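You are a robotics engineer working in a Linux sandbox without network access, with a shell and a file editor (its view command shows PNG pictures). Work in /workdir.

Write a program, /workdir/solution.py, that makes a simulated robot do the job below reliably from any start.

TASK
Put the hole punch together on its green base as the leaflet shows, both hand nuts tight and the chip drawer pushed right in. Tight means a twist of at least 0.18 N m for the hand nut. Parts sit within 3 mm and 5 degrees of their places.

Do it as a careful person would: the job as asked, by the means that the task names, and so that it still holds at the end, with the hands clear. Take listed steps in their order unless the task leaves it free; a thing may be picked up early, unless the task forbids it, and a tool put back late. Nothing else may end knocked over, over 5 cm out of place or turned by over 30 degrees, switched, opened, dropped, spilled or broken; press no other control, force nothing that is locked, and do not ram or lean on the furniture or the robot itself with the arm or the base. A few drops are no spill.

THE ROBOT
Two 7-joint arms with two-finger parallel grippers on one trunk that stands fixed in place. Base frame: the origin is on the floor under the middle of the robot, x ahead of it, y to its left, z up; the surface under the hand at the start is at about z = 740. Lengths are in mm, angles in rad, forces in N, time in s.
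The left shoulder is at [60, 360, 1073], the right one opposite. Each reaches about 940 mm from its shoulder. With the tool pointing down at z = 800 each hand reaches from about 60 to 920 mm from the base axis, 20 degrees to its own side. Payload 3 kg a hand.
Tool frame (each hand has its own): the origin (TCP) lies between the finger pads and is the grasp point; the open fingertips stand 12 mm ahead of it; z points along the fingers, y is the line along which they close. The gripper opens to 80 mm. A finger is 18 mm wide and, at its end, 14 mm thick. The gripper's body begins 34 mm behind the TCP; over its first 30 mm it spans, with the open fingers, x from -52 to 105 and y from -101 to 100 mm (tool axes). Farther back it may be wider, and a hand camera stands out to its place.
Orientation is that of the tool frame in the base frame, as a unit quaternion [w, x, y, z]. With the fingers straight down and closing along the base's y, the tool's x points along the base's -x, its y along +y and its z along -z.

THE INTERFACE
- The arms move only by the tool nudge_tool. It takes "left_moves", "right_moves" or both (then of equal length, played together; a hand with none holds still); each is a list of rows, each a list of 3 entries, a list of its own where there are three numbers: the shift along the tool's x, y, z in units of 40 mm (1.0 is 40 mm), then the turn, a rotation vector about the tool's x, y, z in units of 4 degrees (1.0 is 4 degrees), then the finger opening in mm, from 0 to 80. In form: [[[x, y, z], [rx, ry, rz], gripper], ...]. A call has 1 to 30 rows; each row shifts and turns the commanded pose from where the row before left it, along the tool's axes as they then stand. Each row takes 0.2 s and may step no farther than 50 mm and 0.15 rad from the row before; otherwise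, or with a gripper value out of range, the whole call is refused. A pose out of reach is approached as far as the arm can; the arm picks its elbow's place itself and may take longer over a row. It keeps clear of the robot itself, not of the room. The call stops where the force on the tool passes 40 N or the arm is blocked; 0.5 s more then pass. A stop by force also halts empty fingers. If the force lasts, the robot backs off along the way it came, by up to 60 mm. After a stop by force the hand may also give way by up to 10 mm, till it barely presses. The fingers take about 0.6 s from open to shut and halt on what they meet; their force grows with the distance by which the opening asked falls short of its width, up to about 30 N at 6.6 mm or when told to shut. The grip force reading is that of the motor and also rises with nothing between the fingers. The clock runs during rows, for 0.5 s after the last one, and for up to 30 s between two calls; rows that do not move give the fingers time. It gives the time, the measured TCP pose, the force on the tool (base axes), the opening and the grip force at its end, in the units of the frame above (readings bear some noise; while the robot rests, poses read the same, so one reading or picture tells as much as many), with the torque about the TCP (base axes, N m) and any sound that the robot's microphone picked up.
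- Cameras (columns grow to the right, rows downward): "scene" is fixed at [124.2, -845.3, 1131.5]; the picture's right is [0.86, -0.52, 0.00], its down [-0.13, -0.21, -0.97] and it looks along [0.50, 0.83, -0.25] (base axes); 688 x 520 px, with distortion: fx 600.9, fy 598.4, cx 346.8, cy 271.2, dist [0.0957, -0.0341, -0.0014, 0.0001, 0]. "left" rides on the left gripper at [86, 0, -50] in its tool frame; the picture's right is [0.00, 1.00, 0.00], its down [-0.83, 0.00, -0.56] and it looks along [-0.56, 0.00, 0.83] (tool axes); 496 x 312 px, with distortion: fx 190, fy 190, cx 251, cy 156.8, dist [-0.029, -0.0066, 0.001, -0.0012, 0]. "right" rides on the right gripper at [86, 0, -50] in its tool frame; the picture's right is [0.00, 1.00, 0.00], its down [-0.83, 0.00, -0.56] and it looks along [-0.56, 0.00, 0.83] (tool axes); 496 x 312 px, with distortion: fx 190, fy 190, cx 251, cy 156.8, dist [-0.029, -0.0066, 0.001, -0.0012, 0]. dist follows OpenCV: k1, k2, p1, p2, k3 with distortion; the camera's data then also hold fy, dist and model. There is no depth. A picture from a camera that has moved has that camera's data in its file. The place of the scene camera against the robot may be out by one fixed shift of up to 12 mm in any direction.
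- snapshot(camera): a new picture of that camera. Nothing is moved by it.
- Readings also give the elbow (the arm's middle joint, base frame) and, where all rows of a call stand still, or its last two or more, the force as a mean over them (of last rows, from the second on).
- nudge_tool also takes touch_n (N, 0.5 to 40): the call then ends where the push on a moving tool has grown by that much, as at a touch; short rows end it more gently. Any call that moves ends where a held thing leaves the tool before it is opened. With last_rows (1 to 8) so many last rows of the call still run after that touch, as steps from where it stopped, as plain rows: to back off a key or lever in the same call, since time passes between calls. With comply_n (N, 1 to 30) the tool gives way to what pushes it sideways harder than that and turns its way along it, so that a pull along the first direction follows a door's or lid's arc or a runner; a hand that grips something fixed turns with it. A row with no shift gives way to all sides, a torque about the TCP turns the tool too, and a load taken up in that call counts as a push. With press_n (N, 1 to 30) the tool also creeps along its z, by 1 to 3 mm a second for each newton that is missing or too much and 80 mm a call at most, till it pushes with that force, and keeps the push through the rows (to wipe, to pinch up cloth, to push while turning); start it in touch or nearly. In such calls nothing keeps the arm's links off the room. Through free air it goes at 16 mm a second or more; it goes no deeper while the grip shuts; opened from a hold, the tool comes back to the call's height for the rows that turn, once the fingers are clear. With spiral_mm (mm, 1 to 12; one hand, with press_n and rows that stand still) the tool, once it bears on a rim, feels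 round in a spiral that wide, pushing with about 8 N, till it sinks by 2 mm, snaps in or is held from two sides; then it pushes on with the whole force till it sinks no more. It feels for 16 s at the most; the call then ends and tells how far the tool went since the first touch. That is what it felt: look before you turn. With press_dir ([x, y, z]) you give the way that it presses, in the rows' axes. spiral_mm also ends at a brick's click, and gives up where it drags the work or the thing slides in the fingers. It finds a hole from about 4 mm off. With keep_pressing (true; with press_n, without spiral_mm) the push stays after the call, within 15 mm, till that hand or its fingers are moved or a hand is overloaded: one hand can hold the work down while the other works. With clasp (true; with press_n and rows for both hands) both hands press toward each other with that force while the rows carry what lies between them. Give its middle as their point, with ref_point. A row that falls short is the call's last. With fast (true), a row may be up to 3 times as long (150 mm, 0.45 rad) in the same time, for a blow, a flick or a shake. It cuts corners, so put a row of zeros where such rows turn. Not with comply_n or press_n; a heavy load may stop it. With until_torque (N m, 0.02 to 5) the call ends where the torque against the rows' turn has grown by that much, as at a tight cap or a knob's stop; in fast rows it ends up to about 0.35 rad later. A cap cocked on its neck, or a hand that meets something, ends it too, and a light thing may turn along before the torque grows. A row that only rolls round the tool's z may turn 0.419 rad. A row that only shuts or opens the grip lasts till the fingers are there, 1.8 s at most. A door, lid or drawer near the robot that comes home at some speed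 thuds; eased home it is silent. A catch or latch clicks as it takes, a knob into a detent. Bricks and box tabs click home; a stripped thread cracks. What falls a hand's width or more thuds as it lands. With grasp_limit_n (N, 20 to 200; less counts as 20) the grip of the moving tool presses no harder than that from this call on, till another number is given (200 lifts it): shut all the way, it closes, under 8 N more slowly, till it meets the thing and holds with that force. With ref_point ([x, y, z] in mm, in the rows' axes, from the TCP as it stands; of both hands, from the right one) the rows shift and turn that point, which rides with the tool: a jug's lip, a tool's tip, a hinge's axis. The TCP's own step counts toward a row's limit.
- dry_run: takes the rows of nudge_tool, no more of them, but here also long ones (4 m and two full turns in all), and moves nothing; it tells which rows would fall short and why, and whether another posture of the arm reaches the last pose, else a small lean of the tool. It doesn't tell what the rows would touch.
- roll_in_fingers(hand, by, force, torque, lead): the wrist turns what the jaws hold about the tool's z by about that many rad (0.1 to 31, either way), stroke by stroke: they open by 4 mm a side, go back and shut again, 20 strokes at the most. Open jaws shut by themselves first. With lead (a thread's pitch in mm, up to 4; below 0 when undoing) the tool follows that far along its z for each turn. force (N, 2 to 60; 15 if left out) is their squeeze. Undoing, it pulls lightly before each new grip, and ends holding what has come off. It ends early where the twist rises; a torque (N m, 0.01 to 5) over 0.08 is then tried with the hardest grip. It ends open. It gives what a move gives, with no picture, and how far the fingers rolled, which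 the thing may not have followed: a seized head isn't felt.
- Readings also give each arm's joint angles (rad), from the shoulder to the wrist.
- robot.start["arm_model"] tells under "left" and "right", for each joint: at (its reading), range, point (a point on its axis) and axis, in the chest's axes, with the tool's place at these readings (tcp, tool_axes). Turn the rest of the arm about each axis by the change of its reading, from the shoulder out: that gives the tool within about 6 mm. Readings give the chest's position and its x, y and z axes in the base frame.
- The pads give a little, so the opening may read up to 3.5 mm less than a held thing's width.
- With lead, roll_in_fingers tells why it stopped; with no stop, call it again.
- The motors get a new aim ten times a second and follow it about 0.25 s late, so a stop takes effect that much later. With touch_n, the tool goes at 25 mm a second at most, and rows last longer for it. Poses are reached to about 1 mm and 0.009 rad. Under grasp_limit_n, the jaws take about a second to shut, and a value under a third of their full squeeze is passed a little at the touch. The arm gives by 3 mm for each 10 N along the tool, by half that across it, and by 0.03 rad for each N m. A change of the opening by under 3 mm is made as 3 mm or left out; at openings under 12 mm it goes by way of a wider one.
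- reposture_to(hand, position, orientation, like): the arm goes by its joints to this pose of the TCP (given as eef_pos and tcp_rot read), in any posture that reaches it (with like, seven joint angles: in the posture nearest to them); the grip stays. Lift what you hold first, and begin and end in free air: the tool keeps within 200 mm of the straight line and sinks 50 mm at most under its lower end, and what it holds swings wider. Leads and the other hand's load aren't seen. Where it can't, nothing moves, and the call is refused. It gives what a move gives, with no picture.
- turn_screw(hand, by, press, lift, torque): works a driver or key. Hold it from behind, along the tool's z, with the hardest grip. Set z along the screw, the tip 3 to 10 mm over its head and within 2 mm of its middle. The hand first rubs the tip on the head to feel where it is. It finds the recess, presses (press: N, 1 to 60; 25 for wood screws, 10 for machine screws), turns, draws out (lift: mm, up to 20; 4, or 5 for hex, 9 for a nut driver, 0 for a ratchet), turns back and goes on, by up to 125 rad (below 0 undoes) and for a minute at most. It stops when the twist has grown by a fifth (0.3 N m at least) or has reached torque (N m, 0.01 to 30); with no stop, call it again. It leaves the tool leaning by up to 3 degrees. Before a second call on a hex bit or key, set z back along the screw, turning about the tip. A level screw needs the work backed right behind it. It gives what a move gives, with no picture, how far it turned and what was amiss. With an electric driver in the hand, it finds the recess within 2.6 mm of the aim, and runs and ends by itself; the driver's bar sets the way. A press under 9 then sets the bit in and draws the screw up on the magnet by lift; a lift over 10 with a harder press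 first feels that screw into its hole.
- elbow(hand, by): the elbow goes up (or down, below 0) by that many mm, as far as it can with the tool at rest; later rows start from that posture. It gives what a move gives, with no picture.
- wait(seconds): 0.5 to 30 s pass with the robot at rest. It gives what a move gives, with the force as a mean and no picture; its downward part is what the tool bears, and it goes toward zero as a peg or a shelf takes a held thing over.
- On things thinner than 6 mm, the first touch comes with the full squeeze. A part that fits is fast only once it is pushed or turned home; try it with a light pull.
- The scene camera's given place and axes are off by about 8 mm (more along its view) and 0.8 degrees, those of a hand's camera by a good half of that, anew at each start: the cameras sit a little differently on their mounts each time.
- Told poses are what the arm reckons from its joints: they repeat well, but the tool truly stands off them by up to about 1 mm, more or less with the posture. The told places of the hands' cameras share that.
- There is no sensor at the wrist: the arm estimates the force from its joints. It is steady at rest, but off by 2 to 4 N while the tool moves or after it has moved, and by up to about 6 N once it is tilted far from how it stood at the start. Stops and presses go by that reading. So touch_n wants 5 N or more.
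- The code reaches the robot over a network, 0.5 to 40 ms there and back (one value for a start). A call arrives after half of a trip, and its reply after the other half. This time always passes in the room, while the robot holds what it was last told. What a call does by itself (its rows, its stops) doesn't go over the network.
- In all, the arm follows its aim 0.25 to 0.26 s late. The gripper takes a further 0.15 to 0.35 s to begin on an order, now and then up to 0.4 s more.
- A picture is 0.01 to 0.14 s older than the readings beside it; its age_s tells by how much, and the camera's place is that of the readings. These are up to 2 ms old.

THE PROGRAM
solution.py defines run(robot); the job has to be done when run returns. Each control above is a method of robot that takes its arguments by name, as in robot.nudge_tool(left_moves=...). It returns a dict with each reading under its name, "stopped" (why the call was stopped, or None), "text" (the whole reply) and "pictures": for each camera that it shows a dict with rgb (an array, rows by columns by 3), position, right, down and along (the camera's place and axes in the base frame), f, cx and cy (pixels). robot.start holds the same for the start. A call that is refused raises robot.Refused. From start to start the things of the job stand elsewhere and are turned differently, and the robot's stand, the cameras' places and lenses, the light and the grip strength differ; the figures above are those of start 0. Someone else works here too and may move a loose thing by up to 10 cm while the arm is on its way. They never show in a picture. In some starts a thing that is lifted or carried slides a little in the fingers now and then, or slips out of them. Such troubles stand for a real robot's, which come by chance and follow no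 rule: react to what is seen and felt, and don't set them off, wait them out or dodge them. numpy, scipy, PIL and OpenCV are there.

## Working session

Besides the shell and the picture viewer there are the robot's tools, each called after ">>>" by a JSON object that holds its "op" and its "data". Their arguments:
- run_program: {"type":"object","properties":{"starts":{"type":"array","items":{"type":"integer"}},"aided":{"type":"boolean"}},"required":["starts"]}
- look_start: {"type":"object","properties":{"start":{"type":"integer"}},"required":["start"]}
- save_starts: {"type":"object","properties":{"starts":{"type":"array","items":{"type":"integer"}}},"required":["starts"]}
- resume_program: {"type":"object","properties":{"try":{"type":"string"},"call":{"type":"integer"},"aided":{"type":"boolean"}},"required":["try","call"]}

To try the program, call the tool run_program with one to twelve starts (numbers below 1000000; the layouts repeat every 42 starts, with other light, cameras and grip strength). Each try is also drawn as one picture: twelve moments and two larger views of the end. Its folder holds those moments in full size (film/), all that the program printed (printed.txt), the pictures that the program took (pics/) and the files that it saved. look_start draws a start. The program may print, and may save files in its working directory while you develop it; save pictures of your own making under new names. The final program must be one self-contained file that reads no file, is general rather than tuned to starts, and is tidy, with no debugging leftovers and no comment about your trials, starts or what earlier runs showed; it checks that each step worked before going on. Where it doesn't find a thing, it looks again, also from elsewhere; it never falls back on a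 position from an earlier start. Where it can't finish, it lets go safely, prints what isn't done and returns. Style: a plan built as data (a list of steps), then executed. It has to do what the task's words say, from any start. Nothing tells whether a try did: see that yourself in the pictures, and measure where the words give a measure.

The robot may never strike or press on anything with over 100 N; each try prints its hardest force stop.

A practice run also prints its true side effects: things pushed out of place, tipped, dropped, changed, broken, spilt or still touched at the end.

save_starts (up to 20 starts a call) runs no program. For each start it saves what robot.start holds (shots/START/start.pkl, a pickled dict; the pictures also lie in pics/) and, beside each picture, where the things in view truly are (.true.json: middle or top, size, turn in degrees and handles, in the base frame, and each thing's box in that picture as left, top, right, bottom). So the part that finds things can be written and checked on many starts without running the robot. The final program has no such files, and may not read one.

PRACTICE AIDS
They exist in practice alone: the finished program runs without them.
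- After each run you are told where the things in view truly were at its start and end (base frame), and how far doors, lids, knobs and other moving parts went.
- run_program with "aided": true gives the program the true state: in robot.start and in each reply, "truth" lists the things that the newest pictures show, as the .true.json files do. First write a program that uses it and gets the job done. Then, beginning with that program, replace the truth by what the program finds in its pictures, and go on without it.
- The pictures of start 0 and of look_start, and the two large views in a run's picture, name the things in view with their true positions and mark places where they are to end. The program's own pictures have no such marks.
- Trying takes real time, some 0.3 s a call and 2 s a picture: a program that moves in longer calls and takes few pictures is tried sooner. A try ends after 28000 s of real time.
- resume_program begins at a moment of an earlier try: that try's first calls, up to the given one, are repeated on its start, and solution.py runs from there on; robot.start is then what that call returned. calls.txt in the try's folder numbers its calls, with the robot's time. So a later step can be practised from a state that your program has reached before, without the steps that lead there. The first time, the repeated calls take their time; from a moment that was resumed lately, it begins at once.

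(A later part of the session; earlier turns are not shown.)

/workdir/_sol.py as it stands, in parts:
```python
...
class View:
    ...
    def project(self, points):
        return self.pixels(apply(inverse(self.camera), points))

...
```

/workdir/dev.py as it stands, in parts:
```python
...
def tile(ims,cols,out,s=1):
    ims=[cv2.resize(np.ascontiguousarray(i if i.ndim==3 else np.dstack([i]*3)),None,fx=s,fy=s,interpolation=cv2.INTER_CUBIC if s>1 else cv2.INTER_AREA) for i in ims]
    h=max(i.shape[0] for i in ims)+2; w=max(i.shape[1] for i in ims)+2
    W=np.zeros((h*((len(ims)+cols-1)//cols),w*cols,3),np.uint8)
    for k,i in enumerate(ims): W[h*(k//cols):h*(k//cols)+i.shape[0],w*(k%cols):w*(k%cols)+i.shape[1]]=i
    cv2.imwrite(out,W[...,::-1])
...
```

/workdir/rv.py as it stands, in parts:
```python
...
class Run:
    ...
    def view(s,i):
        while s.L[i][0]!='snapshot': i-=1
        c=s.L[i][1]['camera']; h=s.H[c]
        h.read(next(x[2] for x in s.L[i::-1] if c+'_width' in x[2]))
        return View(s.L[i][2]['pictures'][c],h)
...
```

View /workdir/v/a.png

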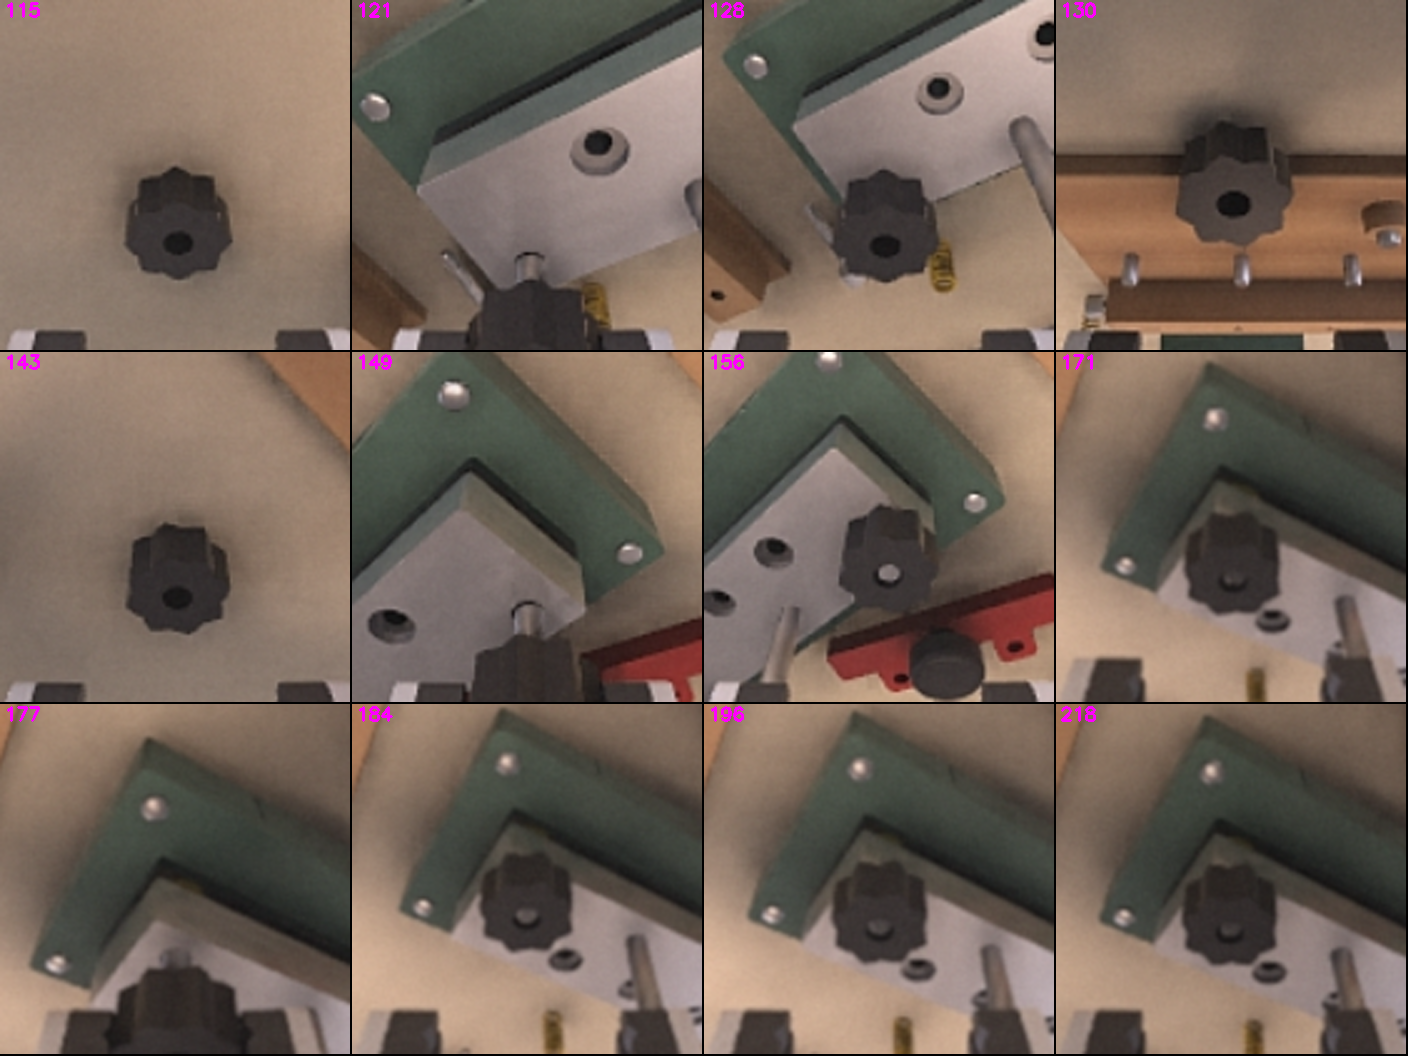

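```bash
cd /workdir; cat x4.py | head -30; cat build.sh; cat > x7.py <<'EOF'
def _run(robot):
    for c in ('right','left'):
        r=robot.snapshot(camera=c)
        print([ (t['centre'],t['yaw'],t['tilt']) for t in r.get('truth',[]) if 'nut' in t['name']])
EOF
sh build.sh runs/040_start159/state_141.pkl x7.py; sed -n '/STEP put a pin/,$p' runs/040_start160/notes.txt | grep -v "travel True\|reposture\|refit\|  off\|sits spring" | cut -c1-150 | tail -75
```

```text
def _run(robot):
    job=Job([Hand(robot,s) for s in SIDES]); job.number=1
    job.survey(None); dump_state(job,1)
    job.make_room(None)
    step=FITTING[DRAWER]
    for _ in range(4):
        thing,way,fits=job.next_move(step)
        if not fits: job.move(thing,way,fits); continue
        hand=way.take.hand; job.take(thing,way)
        if hand.load: break
    hand.rise(HOVER); inward=job.base.pose[:3,1]
    before=shift(*-inward*44)@way.goal; T=before@inverse(hand.load.pose)
    job.travel(hand,T,way.give.joints)
    def tr(tag):
        r=robot.snapshot(camera=hand.side); t=[t for t in r['truth'] if t['name']=='chip drawer'][0]
        note(tag,'hand',(inverse(T)@hand.pose)[:3,3]*[1,1,-1],'true',apply(inverse(job.base.pose),t['centre']),t['yaw'],t['tilt'],'F',hand.force,'STOP'*bool(hand.stopped))
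    note('prior',job.in_hand(hand.load,hand.look(),1.0).support)
    for dz in (-1,0,1,2,3):
        s=shift(z=dz)@T; hand.follow([shift(z=4)@s,s,s]); tr('A%d start'%dz)
        hand.follow([shift(*inward*w)@s for w in (2,4,6,8,12,16,20,24)],touch_n=16); tr('   end')
        hand.slide(shift(*-inward*((hand.pose-s)[:3,3]@inward))@hand.pose,6)
    for dy in (0,1.5,-2.5):
        s=shift(0,dy,-1)@shift(*-inward*3)@T; hand.follow([shift(z=4)@s,s,s]); hand.grip(28.); tr('B%.1f start'%dy)
        hand.follow([shift(*inward*w)@s for w in range(4,49,4)],touch_n=12); tr('   end')
        hand.grip(0); hand.slide(shift(*-inward*((hand.pose-s)[:3,3]@inward-3))@hand.pose,6)
        T=shift(*inward*3.5)@T if dy==0 else T
cd /workdir
if [ "$1" = final ]; then cat src/*.py | grep -v '  #D$' > solution.py; else cat src/*.py rec.py > solution.py; fi
if [ -f "$1" ]; then echo "_STATE='$(base64 -w0 $1)'" >> solution.py; fi
if [ -f "$2" ]; then cat $2 >> solution.py; fi
python -c "import ast;ast.parse(open('/workdir/solution.py').read())"; wc -l solution.py
2022 solution.py
497   sits pin 0.26 [620.4  99.1 806. ] [0.5 1.1 2.4] tilt 1
501   sits pin 0.30 [620.6  66.3 803.7] [0.7 0.3 0.1] tilt 0
501   sits pin 0.35 [620.7  34.1 803.6] [ 0.8  0.2 -0.1] tilt 2
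501   sits pin 0.27 [619.9   2.5 803.9] [-0.   0.5  0.3] tilt 1
501   sits pin 0.31 [620.4  99.  806.3] [0.5 1.1 2.6] tilt 2
507   sits pin 0.28 [620.4  98.9 806.2] [0.5 1.  2.5] tilt 2
507 STEP slip the press bar over the posts
507 MOVE press bar fit left [721.4  -6.3 758.9] -> [619.9  50.  828. ] w 35 47.0 47.0 cost 0 1 0
511   at grip [ 0.  -0.2 -0.9] 
512   width 34.7 [-0.1 -0.1  0.2]
515   in hand 0.62  [-0.2  0.1  0.2] [-0.1  0.2 -0. ]
515   correction 0.38 [0.1 0.1 0.2]
517   in hand 0.62  [-0.2  0.   0.2] [-0.1  0.2 -0.1]
517   correction 0.37 [0.2 0.1 0.3]
518   insert 19.7 of 25.0 [  0.5  -0.4 -19.7] [-2.5 -1.4 -0.2] the force on the tool changed by as much as was asked; the c
520   in hand 0.62  [-0.   0.1  0.1] [-0.2  0.1  0.1]
520   correction 0.37 [0.5 0.2 0.3]
522   in hand 0.63  [-0.1  0.1  0.1] [-0.2  0.1  0.1]
522   correction 0.39 [ 0.2 -0.   0.4]
523   insert 20.5 of 25.0 [  0.5  -0.2 -20.5] [-1.6 -2.4  0.2] the force on the tool changed by as much as was asked; the c
526   sits press bar 0.32 [628.2  49.  849.3] [ 1.5 -1.   2.3] tilt 4
526 look_around [627.9  49.4 852.2]
536   sits press bar 0.29 [628.   49.  849.5] [ 1.2 -1.   2.5] tilt 4
540   sits pin 0.05 [620.7  66.3 804.7] [0.7 0.3 1. ] tilt 1
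546   sits pin 0.05 [620.7  66.3 804.7] [0.7 0.3 1. ] tilt 1
546   sits pin 0.03 [620.7  34.2 804.6] [0.7 0.2 0.9] tilt 1
546   sits pin 0.00 [620.    1.9 803.7] [ 0. -0.  0.] tilt 0
546   sits pin 0.12 [620.3  99.1 806.7] [0.4 1.1 3.1] tilt 1
546   sits pin 0.12 [620.3  99.1 806.7] [0.4 1.1 3.1] tilt 1
546   sits pin 0.01 [619.7  98.2 817.6] [-0.2  0.2 -0. ] tilt 0
546   sits pin 0.08 [620.7  66.3 804.7] [0.7 0.3 1. ] tilt 1
546   sits pin 0.04 [619.9  66.7 817.6] [-0.   0.8 -0. ] tilt 0
546   sits pin 0.03 [620.7  34.2 804.6] [0.7 0.2 0.9] tilt 1
546   sits pin 0.00 [619.6  33.9 817.4] [-0.3 -0.1 -0.2] tilt 0
546   sits pin 0.01 [620.    1.9 803.7] [ 0.  -0.   0.1] tilt 0
546   sits pin 0.00 [620.8   2.2 820.8] [0.8 0.2 3.2] tilt 1
546   found pin 4 (0, 8) (array([786.,  72., 745.]), 0.0) (array([788., -14., 758.]), 0.06) (array([801., 158., 753.]), 0.06) (array([791.,  17., 764.
546   found pin 4 (28, 34, 57) (array([636.,  61., 820.]), 0.14) (array([639.,  -1., 818.]), 0.11) (array([634.,  68., 821.]), 0.1) (array([645., 105.
546 MOVE press bar fit left [627.9  49.  849.5] -> [498.1  24.9 740. ] w 35 47.0 47.0 cost 0 0 0
550   at grip [ 0.2  0.3 -0.3] 
551   width 34.7 [-2.1 -0.6 -1.9]
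557 MOVE pin fit left [635.6  60.6 820. ] -> [619.9  34.  779. ] w 14 26.0 26.0 cost 0 0 0
561   at grip [ 0.5 -0.7 -0.1] 
562   width 0.0 [-1.7 -0.7  2.5]
564 look_around [635.6  60.6 820. ]
570   sits pin 0.18 [620.9  97.6 805.3] [ 1.  -0.4  1.7] tilt 1
570   sits pin 0.29 [620.3  66.4 803.6] [ 0.4  0.5 -0.1] tilt 1
570   sits pin 0.24 [620.4  33.7 803.9] [ 0.5 -0.3  0.2] tilt 1
570   sits pin 0.33 [620.    2.6 804. ] [0.1 0.6 0.3] tilt 1
570 MOVE press bar fit left [504.9  24.5 759.1] -> [619.9  50.  828. ] w 35 47.0 47.0 cost 0 0 0
574   at grip [-0.5 -0.5 -0.5] 
575   width 0.0 [-0.8 -2.  -0.2]
577 look_around [504.9  24.5 759.1]
581   sits press bar 0.00 [626.8  50.  848.2] [0.  0.  1.2] tilt 1
581   found press bar 1 (0, 8) (array([514., 122., 759.]), 0.2)
581 MOVE press bar fit left [513.8 122.5 758.9] -> [619.9  50.  828. ] w 35 47.0 47.0 cost 0 0 0
585   at grip [-0.1  0.2 -0. ] 
586   width 34.7 [-1.3 -1.1  1.6]
589   in hand 0.63  [-0.3 -0.   0. ] [-0.1  0.1  0.1]
589   correction 0.35 [0.3 0.2 0.4]
591   in hand 0.63  [-0.3 -0.  -0. ] [-0.1  0.1  0.1]
591   correction 0.37 [0.2 0.2 0.3]
594   insert 20.3 of 25.0 [  0.4  -1.1 -20.3] [-0.9 -2.3  0. ] the force on the tool changed by as much as was asked; the c
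597   sits press bar 0.27 [628.5  49.5 847.6] [ 1.7 -0.4  0.6] tilt 4
597 STEP start the chip drawer in its slot
597 MOVE chip drawer fit right [ 598.6 -380.1  747.9] -> [577.9  49.9 742.1] w 24 36.0 36.0 cost 0 0 1
602   at grip [-0.3  0.5  0. ] 
603   width 23.4 [-2.1  0.8  0.2]
608   insert 44.1 of 44.0 [44.1  0.   0.1] [-3.5 -0.2 -2.7] 
611   sits chip drawer 0.36 [578.4  49.4 749.9] [-0.  -0.5 -0.2] tilt 3
611 STEP push the chip drawer right in
611 push 0.04111799931306256
614   pushed -0.023631856103856572 [-11.7   0.2  -1.1] 
617   drawer 0.5568874111471765 [-0.5 -0.5 -0.1]
618 END real 1520 s, in calls 1220 s
```

>>> {"op": "resume_program", "data": {"try": "040_start159", "call": 141, "aided": true}}

```text
start 159: the program ran to its end; ended at 335 s after 2 calls; force stops 0; side effects: none; picture: runs/041_start159/film.png
truly, at the start (base frame, mm): die plate middle [580.0, 175.0, 751.0], turned 2.0 degrees; guide block middle [479.0, 282.0, 779.0], turned -153.0 degrees; brass spacer middle [496.0, -280.0, 758.0], turned -88.0 degrees; brass spacer middle [540.0, -278.0, 758.0], turned -88.0 degrees; return spring middle [509.0, -104.0, 753.0], turned -92.0 degrees; punch pin middle [463.0, -352.0, 745.0], turned -96.0 degrees; return spring middle [672.0, -91.0, 753.0], turned -147.0 degrees; punch pin middle [725.0, -386.0, 745.0], turned 172.0 degrees; return spring middle [481.0, -4.0, 753.0], turned 44.0 degrees; punch pin middle [641.0, -133.0, 745.0], turned 90.0 degrees; return spring middle [457.0, -237.0, 746.0], turned 93.0 degrees; punch pin middle [454.0, 47.0, 745.0], turned 50.0 degrees; press bar middle [685.0, 30.0, 759.0], turned -110.0 degrees; chip drawer middle [503.0, -464.0, 748.0], turned 69.0 degrees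; hand nut middle [589.0, -306.0, 754.0], turned -167.0 degrees; hand nut middle [732.0, -266.0, 748.0], turned -15.0 degrees
truly, at the end (base frame, mm): die plate middle [580.0, 0.0, 771.0], turned -90.0 degrees; guide block middle [579.0, 0.0, 814.0], turned -90.0 degrees; return spring middle [509.0, -104.0, 753.0], turned -92.0 degrees; punch pin middle [463.0, -352.0, 745.0], turned -96.0 degrees; return spring middle [672.0, -91.0, 753.0], turned -147.0 degrees; punch pin middle [725.0, -386.0, 745.0], turned 172.0 degrees; return spring middle [481.0, -4.0, 753.0], turned 44.0 degrees; punch pin middle [641.0, -133.0, 745.0], turned 90.0 degrees; return spring middle [457.0, -237.0, 746.0], turned 93.0 degrees; punch pin middle [405.0, 26.0, 745.0], turned -88.0 degrees; press bar middle [685.0, 30.0, 759.0], turned -110.0 degrees; chip drawer middle [503.0, -464.0, 748.0], turned 69.0 degrees; hand nut middle [591.0, -358.0, 748.0], turned 149.0 degrees; hand nut middle [592.0, -78.0, 812.0], turned -28.0 degrees; parts board middle [560.0, -232.0, 754.0], turned -88.0 degrees; brass letter middle [485.0, 455.0, 760.0], turned -88.0 degrees
[([591.0, -358.0, 748.0], 149.0, 180), ([592.0, -78.0, 812.0], -28.0, 0)]
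[([591.0, -358.0, 748.0], 149.0, 180), ([592.0, -78.0, 812.0], -28.0, 0)]
```

```bash
cd /workdir; sh build.sh; sed -n '/STEP put a pin/,$p' runs/040_start160/notes.txt | grep -v "travel True\|reposture\|refit\|  off" | awk '$1>=440 && $1<=507' | cut -c1-150 | tail -50
```

```text
2017 solution.py
441   sits pin 0.36 [620.4  66.3 803.9] [0.5 0.3 0.2] tilt 2
441   sits pin 0.29 [620.7  33.8 803.6] [ 0.8 -0.1 -0.1] tilt 2
441   sits spring 0.60 [620.2  98.1 806.3] [0.3 0.1 0.3] tilt 1
441   sits spring 0.64 [619.4   2.8 806.7] [-0.5  0.8  0.7] tilt 0
441 MOVE pin fit right [ 381.2 -101.4  745.3] -> [619.9   2.  779. ] w 14 26.0 26.0 cost 1 0 1
448   at grip [ 0.1  0.4 -0.6] 
449   width 12.5 [-5.1 -1.   0.3]
452   in hand 0.17  [0.4 0.6 0.4] [-0.5 -0.   0.4]
454   insert 38.7 of 38.0 [  0.2   0.1 -38.7] [-2.3  1.2 -1.7] 
457   sits pin 0.33 [619.9   1.7 804. ] [-0.1 -0.2  0.3] tilt 1
464   sits pin 0.29 [620.1  66.5 804.1] [0.2 0.6 0.5] tilt 1
464   sits pin 0.30 [621.   33.8 803.4] [ 1.  -0.1 -0.3] tilt 1
464   sits pin 0.36 [620.2   2.4 803.6] [ 0.2  0.4 -0. ] tilt 1
464   sits spring 0.57 [620.   98.2 806.1] [0.1 0.2 0.1] tilt 1
464 MOVE pin fit right [404.7  48.9 745.3] -> [619.9  98.  779. ] w 14 26.0 26.0 cost 1 1 4
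471   at grip [-0.1 -0.2  0.5] 
472   width 12.5 [-4.1 -1.6  2. ]
476   in hand 0.22 FREE(0.13) [ 9.1 -0.5 -4.8] [ 0.4  8.5 -0.2]
478   insert 26.5 of 38.0 [ -0.2  -0.2 -26.5] [-2.9 -0.8 -0.2] : the force on the tool changed by as much as was asked; the
479   feel 42.0 [ -2.1   0.5 -43.2] [-2.9 -0.8  1.1]  it sank and bears again, or is held from two sides; the com
482   sits pin 0.01 [620.   97.9 803.6] [ 0.1 -0.1 -0. ] tilt 1
482 look_around [618.9  99.3 804.4]
497   sits pin 0.26 [620.4  99.1 806. ] [0.5 1.1 2.4] tilt 1
501   sits pin 0.30 [620.6  66.3 803.7] [0.7 0.3 0.1] tilt 0
501   sits pin 0.35 [620.7  34.1 803.6] [ 0.8  0.2 -0.1] tilt 2
501   sits pin 0.27 [619.9   2.5 803.9] [-0.   0.5  0.3] tilt 1
501   sits pin 0.31 [620.4  99.  806.3] [0.5 1.1 2.6] tilt 2
507   sits pin 0.28 [620.4  98.9 806.2] [0.5 1.  2.5] tilt 2
507 STEP slip the press bar over the posts
507 MOVE press bar fit left [721.4  -6.3 758.9] -> [619.9  50.  828. ] w 35 47.0 47.0 cost 0 1 0
```

```bash
cd /workdir; sed -n '/STEP stand a spring/,$p' runs/040_start163/notes.txt | grep -v "travel True\|reposture\|refit\|  off\|correction" | awk '!/sits spring 0.[3-9]/' | cut -c1-160 | head -110
```

```text
288 STEP stand a spring in each counterbore
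288 MOVE spring fit right [734.8 -86.8 752.9] -> [570.4  34.2 793. ] w 12 24.0 24.0 cost 0 0 0
292   at grip [-0.1 -0.2 -0. ] 
293   width 10.6 [0.5 1.  3.7]
296   in hand 0.77  [ 0.1 -0.1  0. ] [-0.  0.  0.]
298   in hand 0.83  [ 0.1 -0.1  0. ] [ 0.  0. -0.]
299   insert 8.0 of 8.0 [ 0.4  0.  -8. ] [0.6 0.3 3.1] 
309 MOVE spring fit left [443.9   5.  752.8] -> [570.4  66.2 793. ] w 12 24.0 24.0 cost 0 0 0
315   at grip [ 0.2  0.1 -0.9] 
316   width 10.8 [-0.5  0.3  1.9]
319   in hand 0.18  [ 0.1 -0.   0.1] [ 0.  0. -0.]
321   in hand 0.17  [0.  0.2 0. ] [-0.  0.  0.]
323   insert 7.3 of 8.0 [ 0.3  0.1 -7.3] [-1.5 -1.8  3.4] 
326   sits spring 0.19 [569.9  66.8 806. ] [-0.5  0.6  0. ] tilt 1
332 MOVE spring fit right [ 672.4 -373.8  752.9] -> [570.5   2.2 793. ] w 12 24.0 24.0 cost 3 0 1
337   at grip [ 0.7 -0.2  0.4] 
338   width 10.4 [0.5 0.3 3.2]
341   in hand 0.68  [0.3 0.3 0.3] [-0.2  0.1  0.1]
343   in hand 0.66  [0.3 0.2 0.2] [-0.3  0.2  0.2]
345   insert 7.5 of 8.0 [ 0.   0.3 -7.5] [0.2 1.6 1.7] 
353 MOVE spring fit right [ 554.6 -441.   752.8] -> [570.4  98.2 793. ] w 12 24.0 24.0 cost 3 0 1
358   at grip [0.6 0.2 0. ] 
359   width 11.0 [1.3 1.  3.2]
362   in hand 0.51  [ 0.  -0.5 -0.1] [ 0.2  0.  -0.1]
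364   in hand 0.56  [ 0.  -0.5 -0.1] [-0.2  0.   0.1]
365   insert 7.8 of 8.0 [ 0.  -0.1 -7.8] [-0.6  1.   3.8] 
377 STEP put a pin through each spring
377 MOVE pin fit right [ 394.5 -142.3  745.2] -> [570.4  66.2 779. ] w 14 26.0 26.0 cost 1 1 1
384   at grip [-0.8 -0.3  0.7] 
385   width 13.0 [0.2 1.9 1.4]
388   in hand 0.22  [ 0.3 -0.8  0.1] [ 0.4  0.1 -0.3]
389   insert 4.4 of 38.0 [ 0.6  0.3 -4.4] [-0.4  0.6  4.2]  the force on the tool changed by as much as was asked; the 
390 get rid
401 MOVE pin fit right [431.4 -24.2 745.3] -> [570.4  66.2 779. ] w 14 26.0 26.0 cost 1 0 2
406   at grip [ 0.2 -0.1 -0.2] 
407   width 13.0 [ 1.1  2.7 -0.2]
410   in hand 0.28 FREE(0.17) [ 4.7 -1.1 -1.7] [ 0.8  4.5 -0.4]
413   insert 6.7 of 38.0 [ 0.   0.4 -6.7] [0.3 2.5 3.1]  the force on the tool changed by as much as was asked; the 
414 get rid
429   sits spring 0.15 [570.   66.8 804.8] [-0.4  0.5 -1.2] tilt 2
435   sits spring 0.08 [569.6  66.6 805.3] [-0.8  0.3 -0.7] tilt 1
435   sits spring 0.08 [569.6  66.6 805.3] [-0.8  0.3 -0.7] tilt 1
435   found spring 1 (0, 8)
435   found spring 1 (28, 34, 57) (array([577.,  71., 803.]), 0.25)
435 look_around [577.4  70.6 802.6]
441   sits spring 0.05 [569.9  66.7 806.1] [-0.5  0.4  0.1] tilt 0
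441   found spring 1 (0, 8)
441   found spring 1 (28, 34, 57) (array([578.,  70., 803.]), 0.21)
441 look_around [577.8  70.5 802.8]
447   sits spring 0.05 [569.9  67.  806.8] [-0.5  0.7  0.8] tilt 1
447   found spring 1 (0, 8)
447   found spring 1 (28, 34, 57) (array([578.,  70., 802.]), 0.27)
447 look_for spring
485   sits spring 0.03 [570.1  66.5 807.4] [-0.3  0.3  1.4] tilt 1
485   found spring 1 (0, 8)
485   found spring 1 (28, 34, 57)
485 look_for spring
525   sits spring 0.06 [570.4  66.5 806.3] [0.  0.3 0.3] tilt 1
525   found spring 1 (0, 8)
525   found spring 1 (28, 34, 57)
525 look_for spring
561   sits spring 0.03 [569.6  66.3 805.1] [-0.8  0.  -0.9] tilt 0
561   found spring 1 (0, 8)
561   found spring 1 (28, 34, 57)
561 look_around [577.4  70.1 802.5]
567   sits spring 0.03 [569.3  66.2 805.8] [-1.1  0.  -0.2] tilt 1
567   found spring 1 (0, 8)
567   found spring 1 (28, 34, 57) (array([577.,  70., 803.]), 0.15)
567 look_for spring
605   sits spring 0.05 [569.7  66.4 805.1] [-0.7  0.1 -0.9] tilt 1
605   found spring 1 (0, 8)
605   found spring 1 (28, 34, 57)
605 look_for spring
645   sits spring 0.07 [570.3  66.4 804.8] [-0.1  0.2 -1.2] tilt 1
645   found spring 1 (0, 8)
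645   found spring 1 (28, 34, 57)
645 look_for spring
681   sits spring 0.04 [569.3  66.3 805.2] [-1.1  0.1 -0.8] tilt 2
681   found spring 1 (0, 8)
681   found spring 1 (28, 34, 57)
681 look_around [577.6  70.1 802.1]
687   sits spring 0.04 [570.1  66.6 806.7] [-0.3  0.4  0.7] tilt 1
687   found spring 1 (0, 8)
687   found spring 1 (28, 34, 57) (array([578.,  70., 803.]), 0.27)
687 look_for spring
721   sits spring 0.03 [570.   66.8 807.3] [-0.4  0.6  1.3] tilt 1
721   found spring 1 (0, 8)
721   found spring 1 (28, 34, 57)
721 look_for spring
761   sits spring 0.07 [570.7  66.7 805.9] [ 0.3  0.5 -0.1] tilt 1
761   found spring 1 (0, 8) (array([478., 511., 754.]), 0.04)
761   found spring 1 (28, 34, 57)
761 look_for spring
797   sits spring 0.04 [569.8  66.6 804.8] [-0.6  0.4 -1.2] tilt 2
797   found spring 1 (0, 8)
797   found spring 1 (28, 34, 57)
797 UNFINISHED no spring was found in a place where it can be taken Traceback (most recent call last):
  File "solution.py", line 1948, in run
    getattr(job, step.action)(step)
    ~~~~~~~~~~~~~~~~~~~~~~~~~^^^^^^
  File "solution.py", line 1842, in fit
    self.fit(FITTING[kind])
    ~~~~~~~~^^^^^^^^^^^^^^^
  File "solution.py", line 1854, in fit
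    raise Unfinished(f"no {step.kind.name} was found in a place where it can be taken")
<run_path>.Unfinished: no spring was found in a place where it can be taken

798 END real 1713 s, in calls 1405 s
```

```bash
cd /workdir; export OMP_NUM_THREADS=1 OPENBLAS_NUM_THREADS=1; cat > t5.py <<'EOF'
from rv import *
ims=[]
def crop(r,i,p,half=55,sc=3.2):
    v=r.view(i); c=v.project(np.array(p,float)); im=cv2.getRectSubPix(v.raw,(2*half,2*half),(float(c[0]),float(c[1])))
    im=cv2.resize(im,None,fx=sc,fy=sc,interpolation=cv2.INTER_CUBIC); cv2.putText(im,str(i),(4,16),0,.6,(255,0,255),2); return im
r=Run('040_start160')
for i in (476,482,486,490,497,507,570,617): ims.append(crop(r,i,(622,95,815)))
r=Run('040_start163')
for i in (321,326,388,410,429,431,433,437): ims.append(crop(r,i,(572,68,805)))
dev.tile(ims,4,'v/a.png')
EOF
python t5.py
```

```text
(no output)
```

View /workdir/v/a.png

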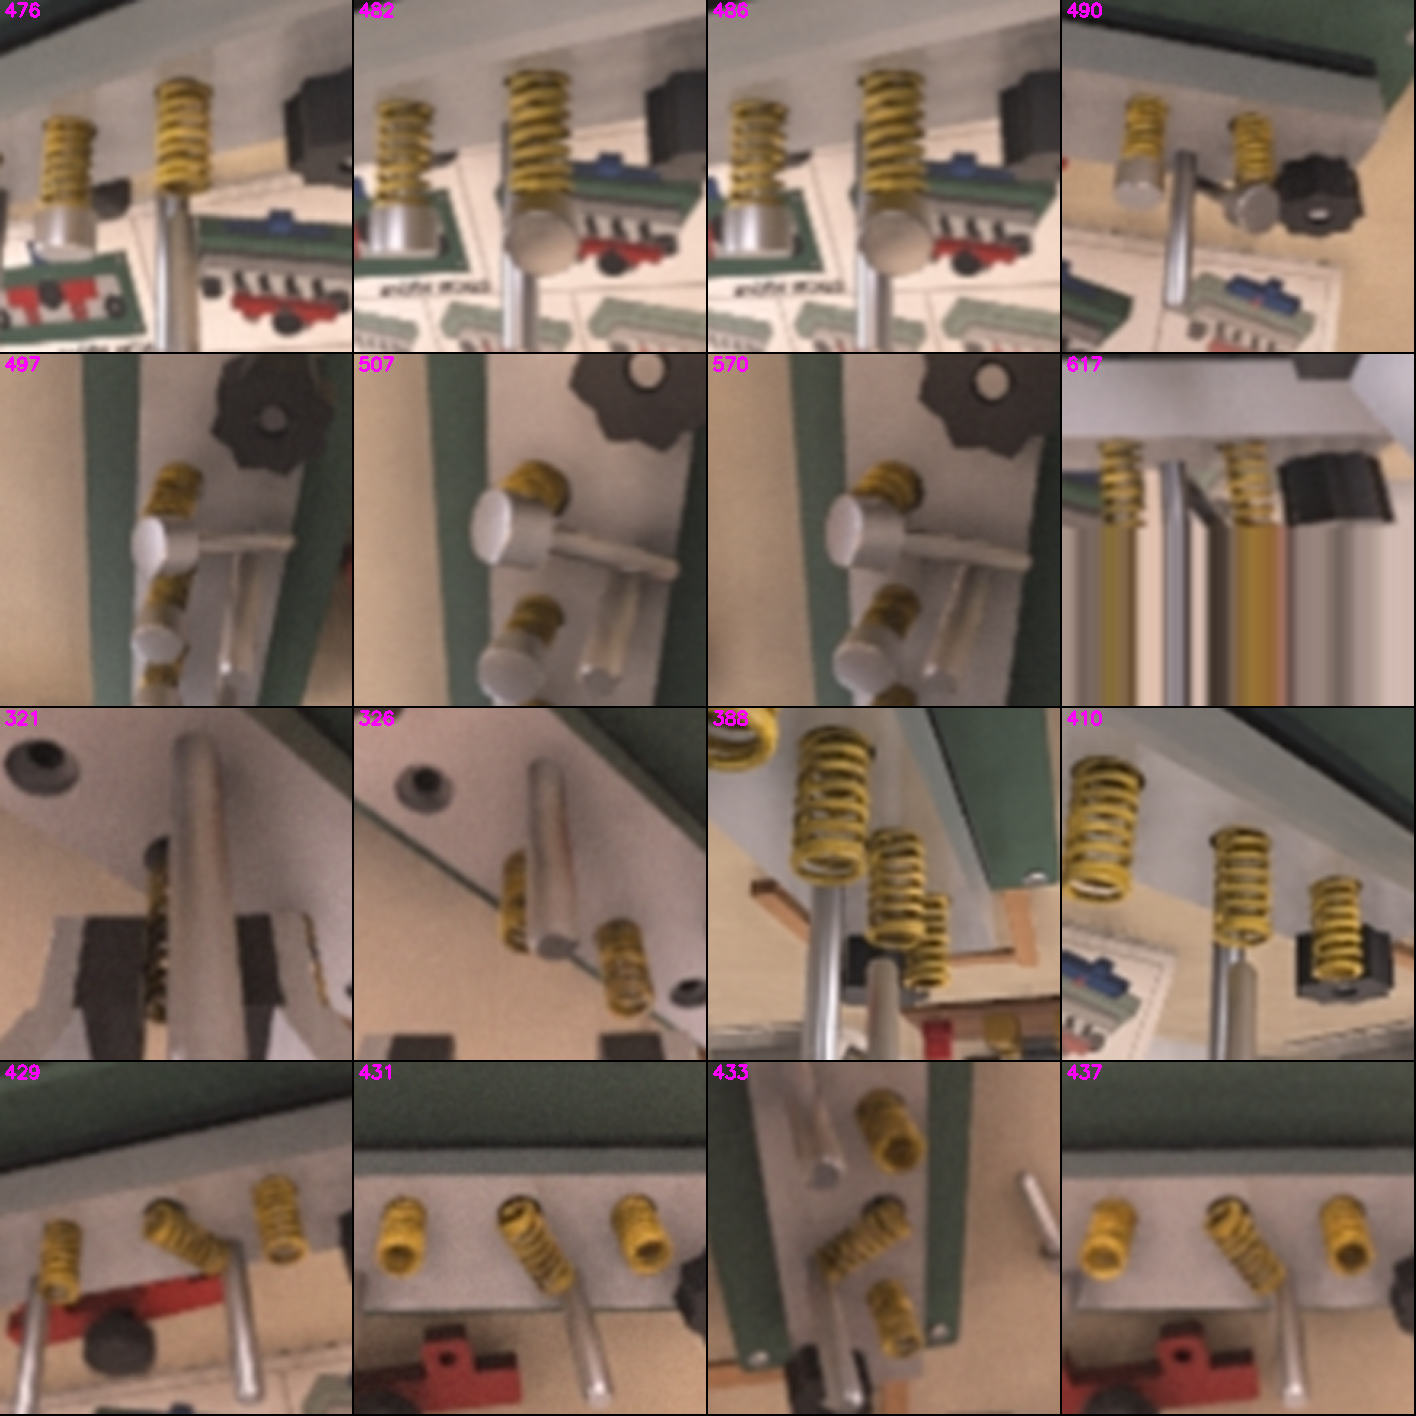

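```bash
cd /workdir; for f in runs/03[4-9]*/notes.txt runs/040*/notes.txt; do awk -v f=$(echo $f | cut -d/ -f2) '/MOVE/{on=($0~/MOVE pin fit/); mv=$0; ih=""} on&&/in hand/{ih=$0} on&&/TRUE/{tr=$0} on&&/  insert/{ins=$3; getline nx; fe=(nx~/feel/)?nx:""; print f, substr(ih,1,75), "INS", ins, substr(fe,1,16)}' $f; done > v/pins.txt; wc -l v/pins.txt; grep FREE v/pins.txt; echo; grep -v FREE v/pins.txt | awk '{for(i=1;i<=NF;i++) if($i=="INS") g=$(i+1); if (g<35) print}'
```

```text
108 v/pins.txt
039_start143 421   in hand 0.21 FREE(0.13) [ 3.5 -1.5 -0.6] [ 1.5  2.7 -0.9] INS 4.8 
040_start160 476   in hand 0.22 FREE(0.13) [ 9.1 -0.5 -4.8] [ 0.4  8.5 -0.2] INS 26.5 479   feel 42.0 
040_start163 410   in hand 0.28 FREE(0.17) [ 4.7 -1.1 -1.7] [ 0.8  4.5 -0.4] INS 6.7 

034_start132 452   in hand 0.16  [-0.   0.5 -0.1] [-0.6  0.   0.5] INS 24.7 
034_start138 424   in hand 0.21  [-0.   0.5  0. ] [-0.4 -0.   0.4] INS 30.2 427   feel 44.8 
034_start142 876   in hand 0.26  [2.2 0.4 2.2] [-0.6  0.   0.6] INS 31.7 881   feel 45.4 
035_start140 97   in hand 0.16  [ 0.1 -0.1  0.1] [ 0.2 -0.  -0.1] INS 12.1 
039_start150 418   in hand 0.11  [-1.   1.3 -1.1] [-0.7 -0.   0.6] INS 17.8 
039_start150 501   in hand 0.08  [ 0.2 -0.1  0.3] [ 0.1  0.  -0.1] INS 4.0 
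040_start154 426   in hand 0.22  [-0.3 -0.2 -0.2] [ 0.2 -0.1 -0.2] INS 31.3 428   feel 39.4 
040_start163 388   in hand 0.22  [ 0.3 -0.8  0.1] [ 0.4  0.1 -0.3] INS 4.4 
```

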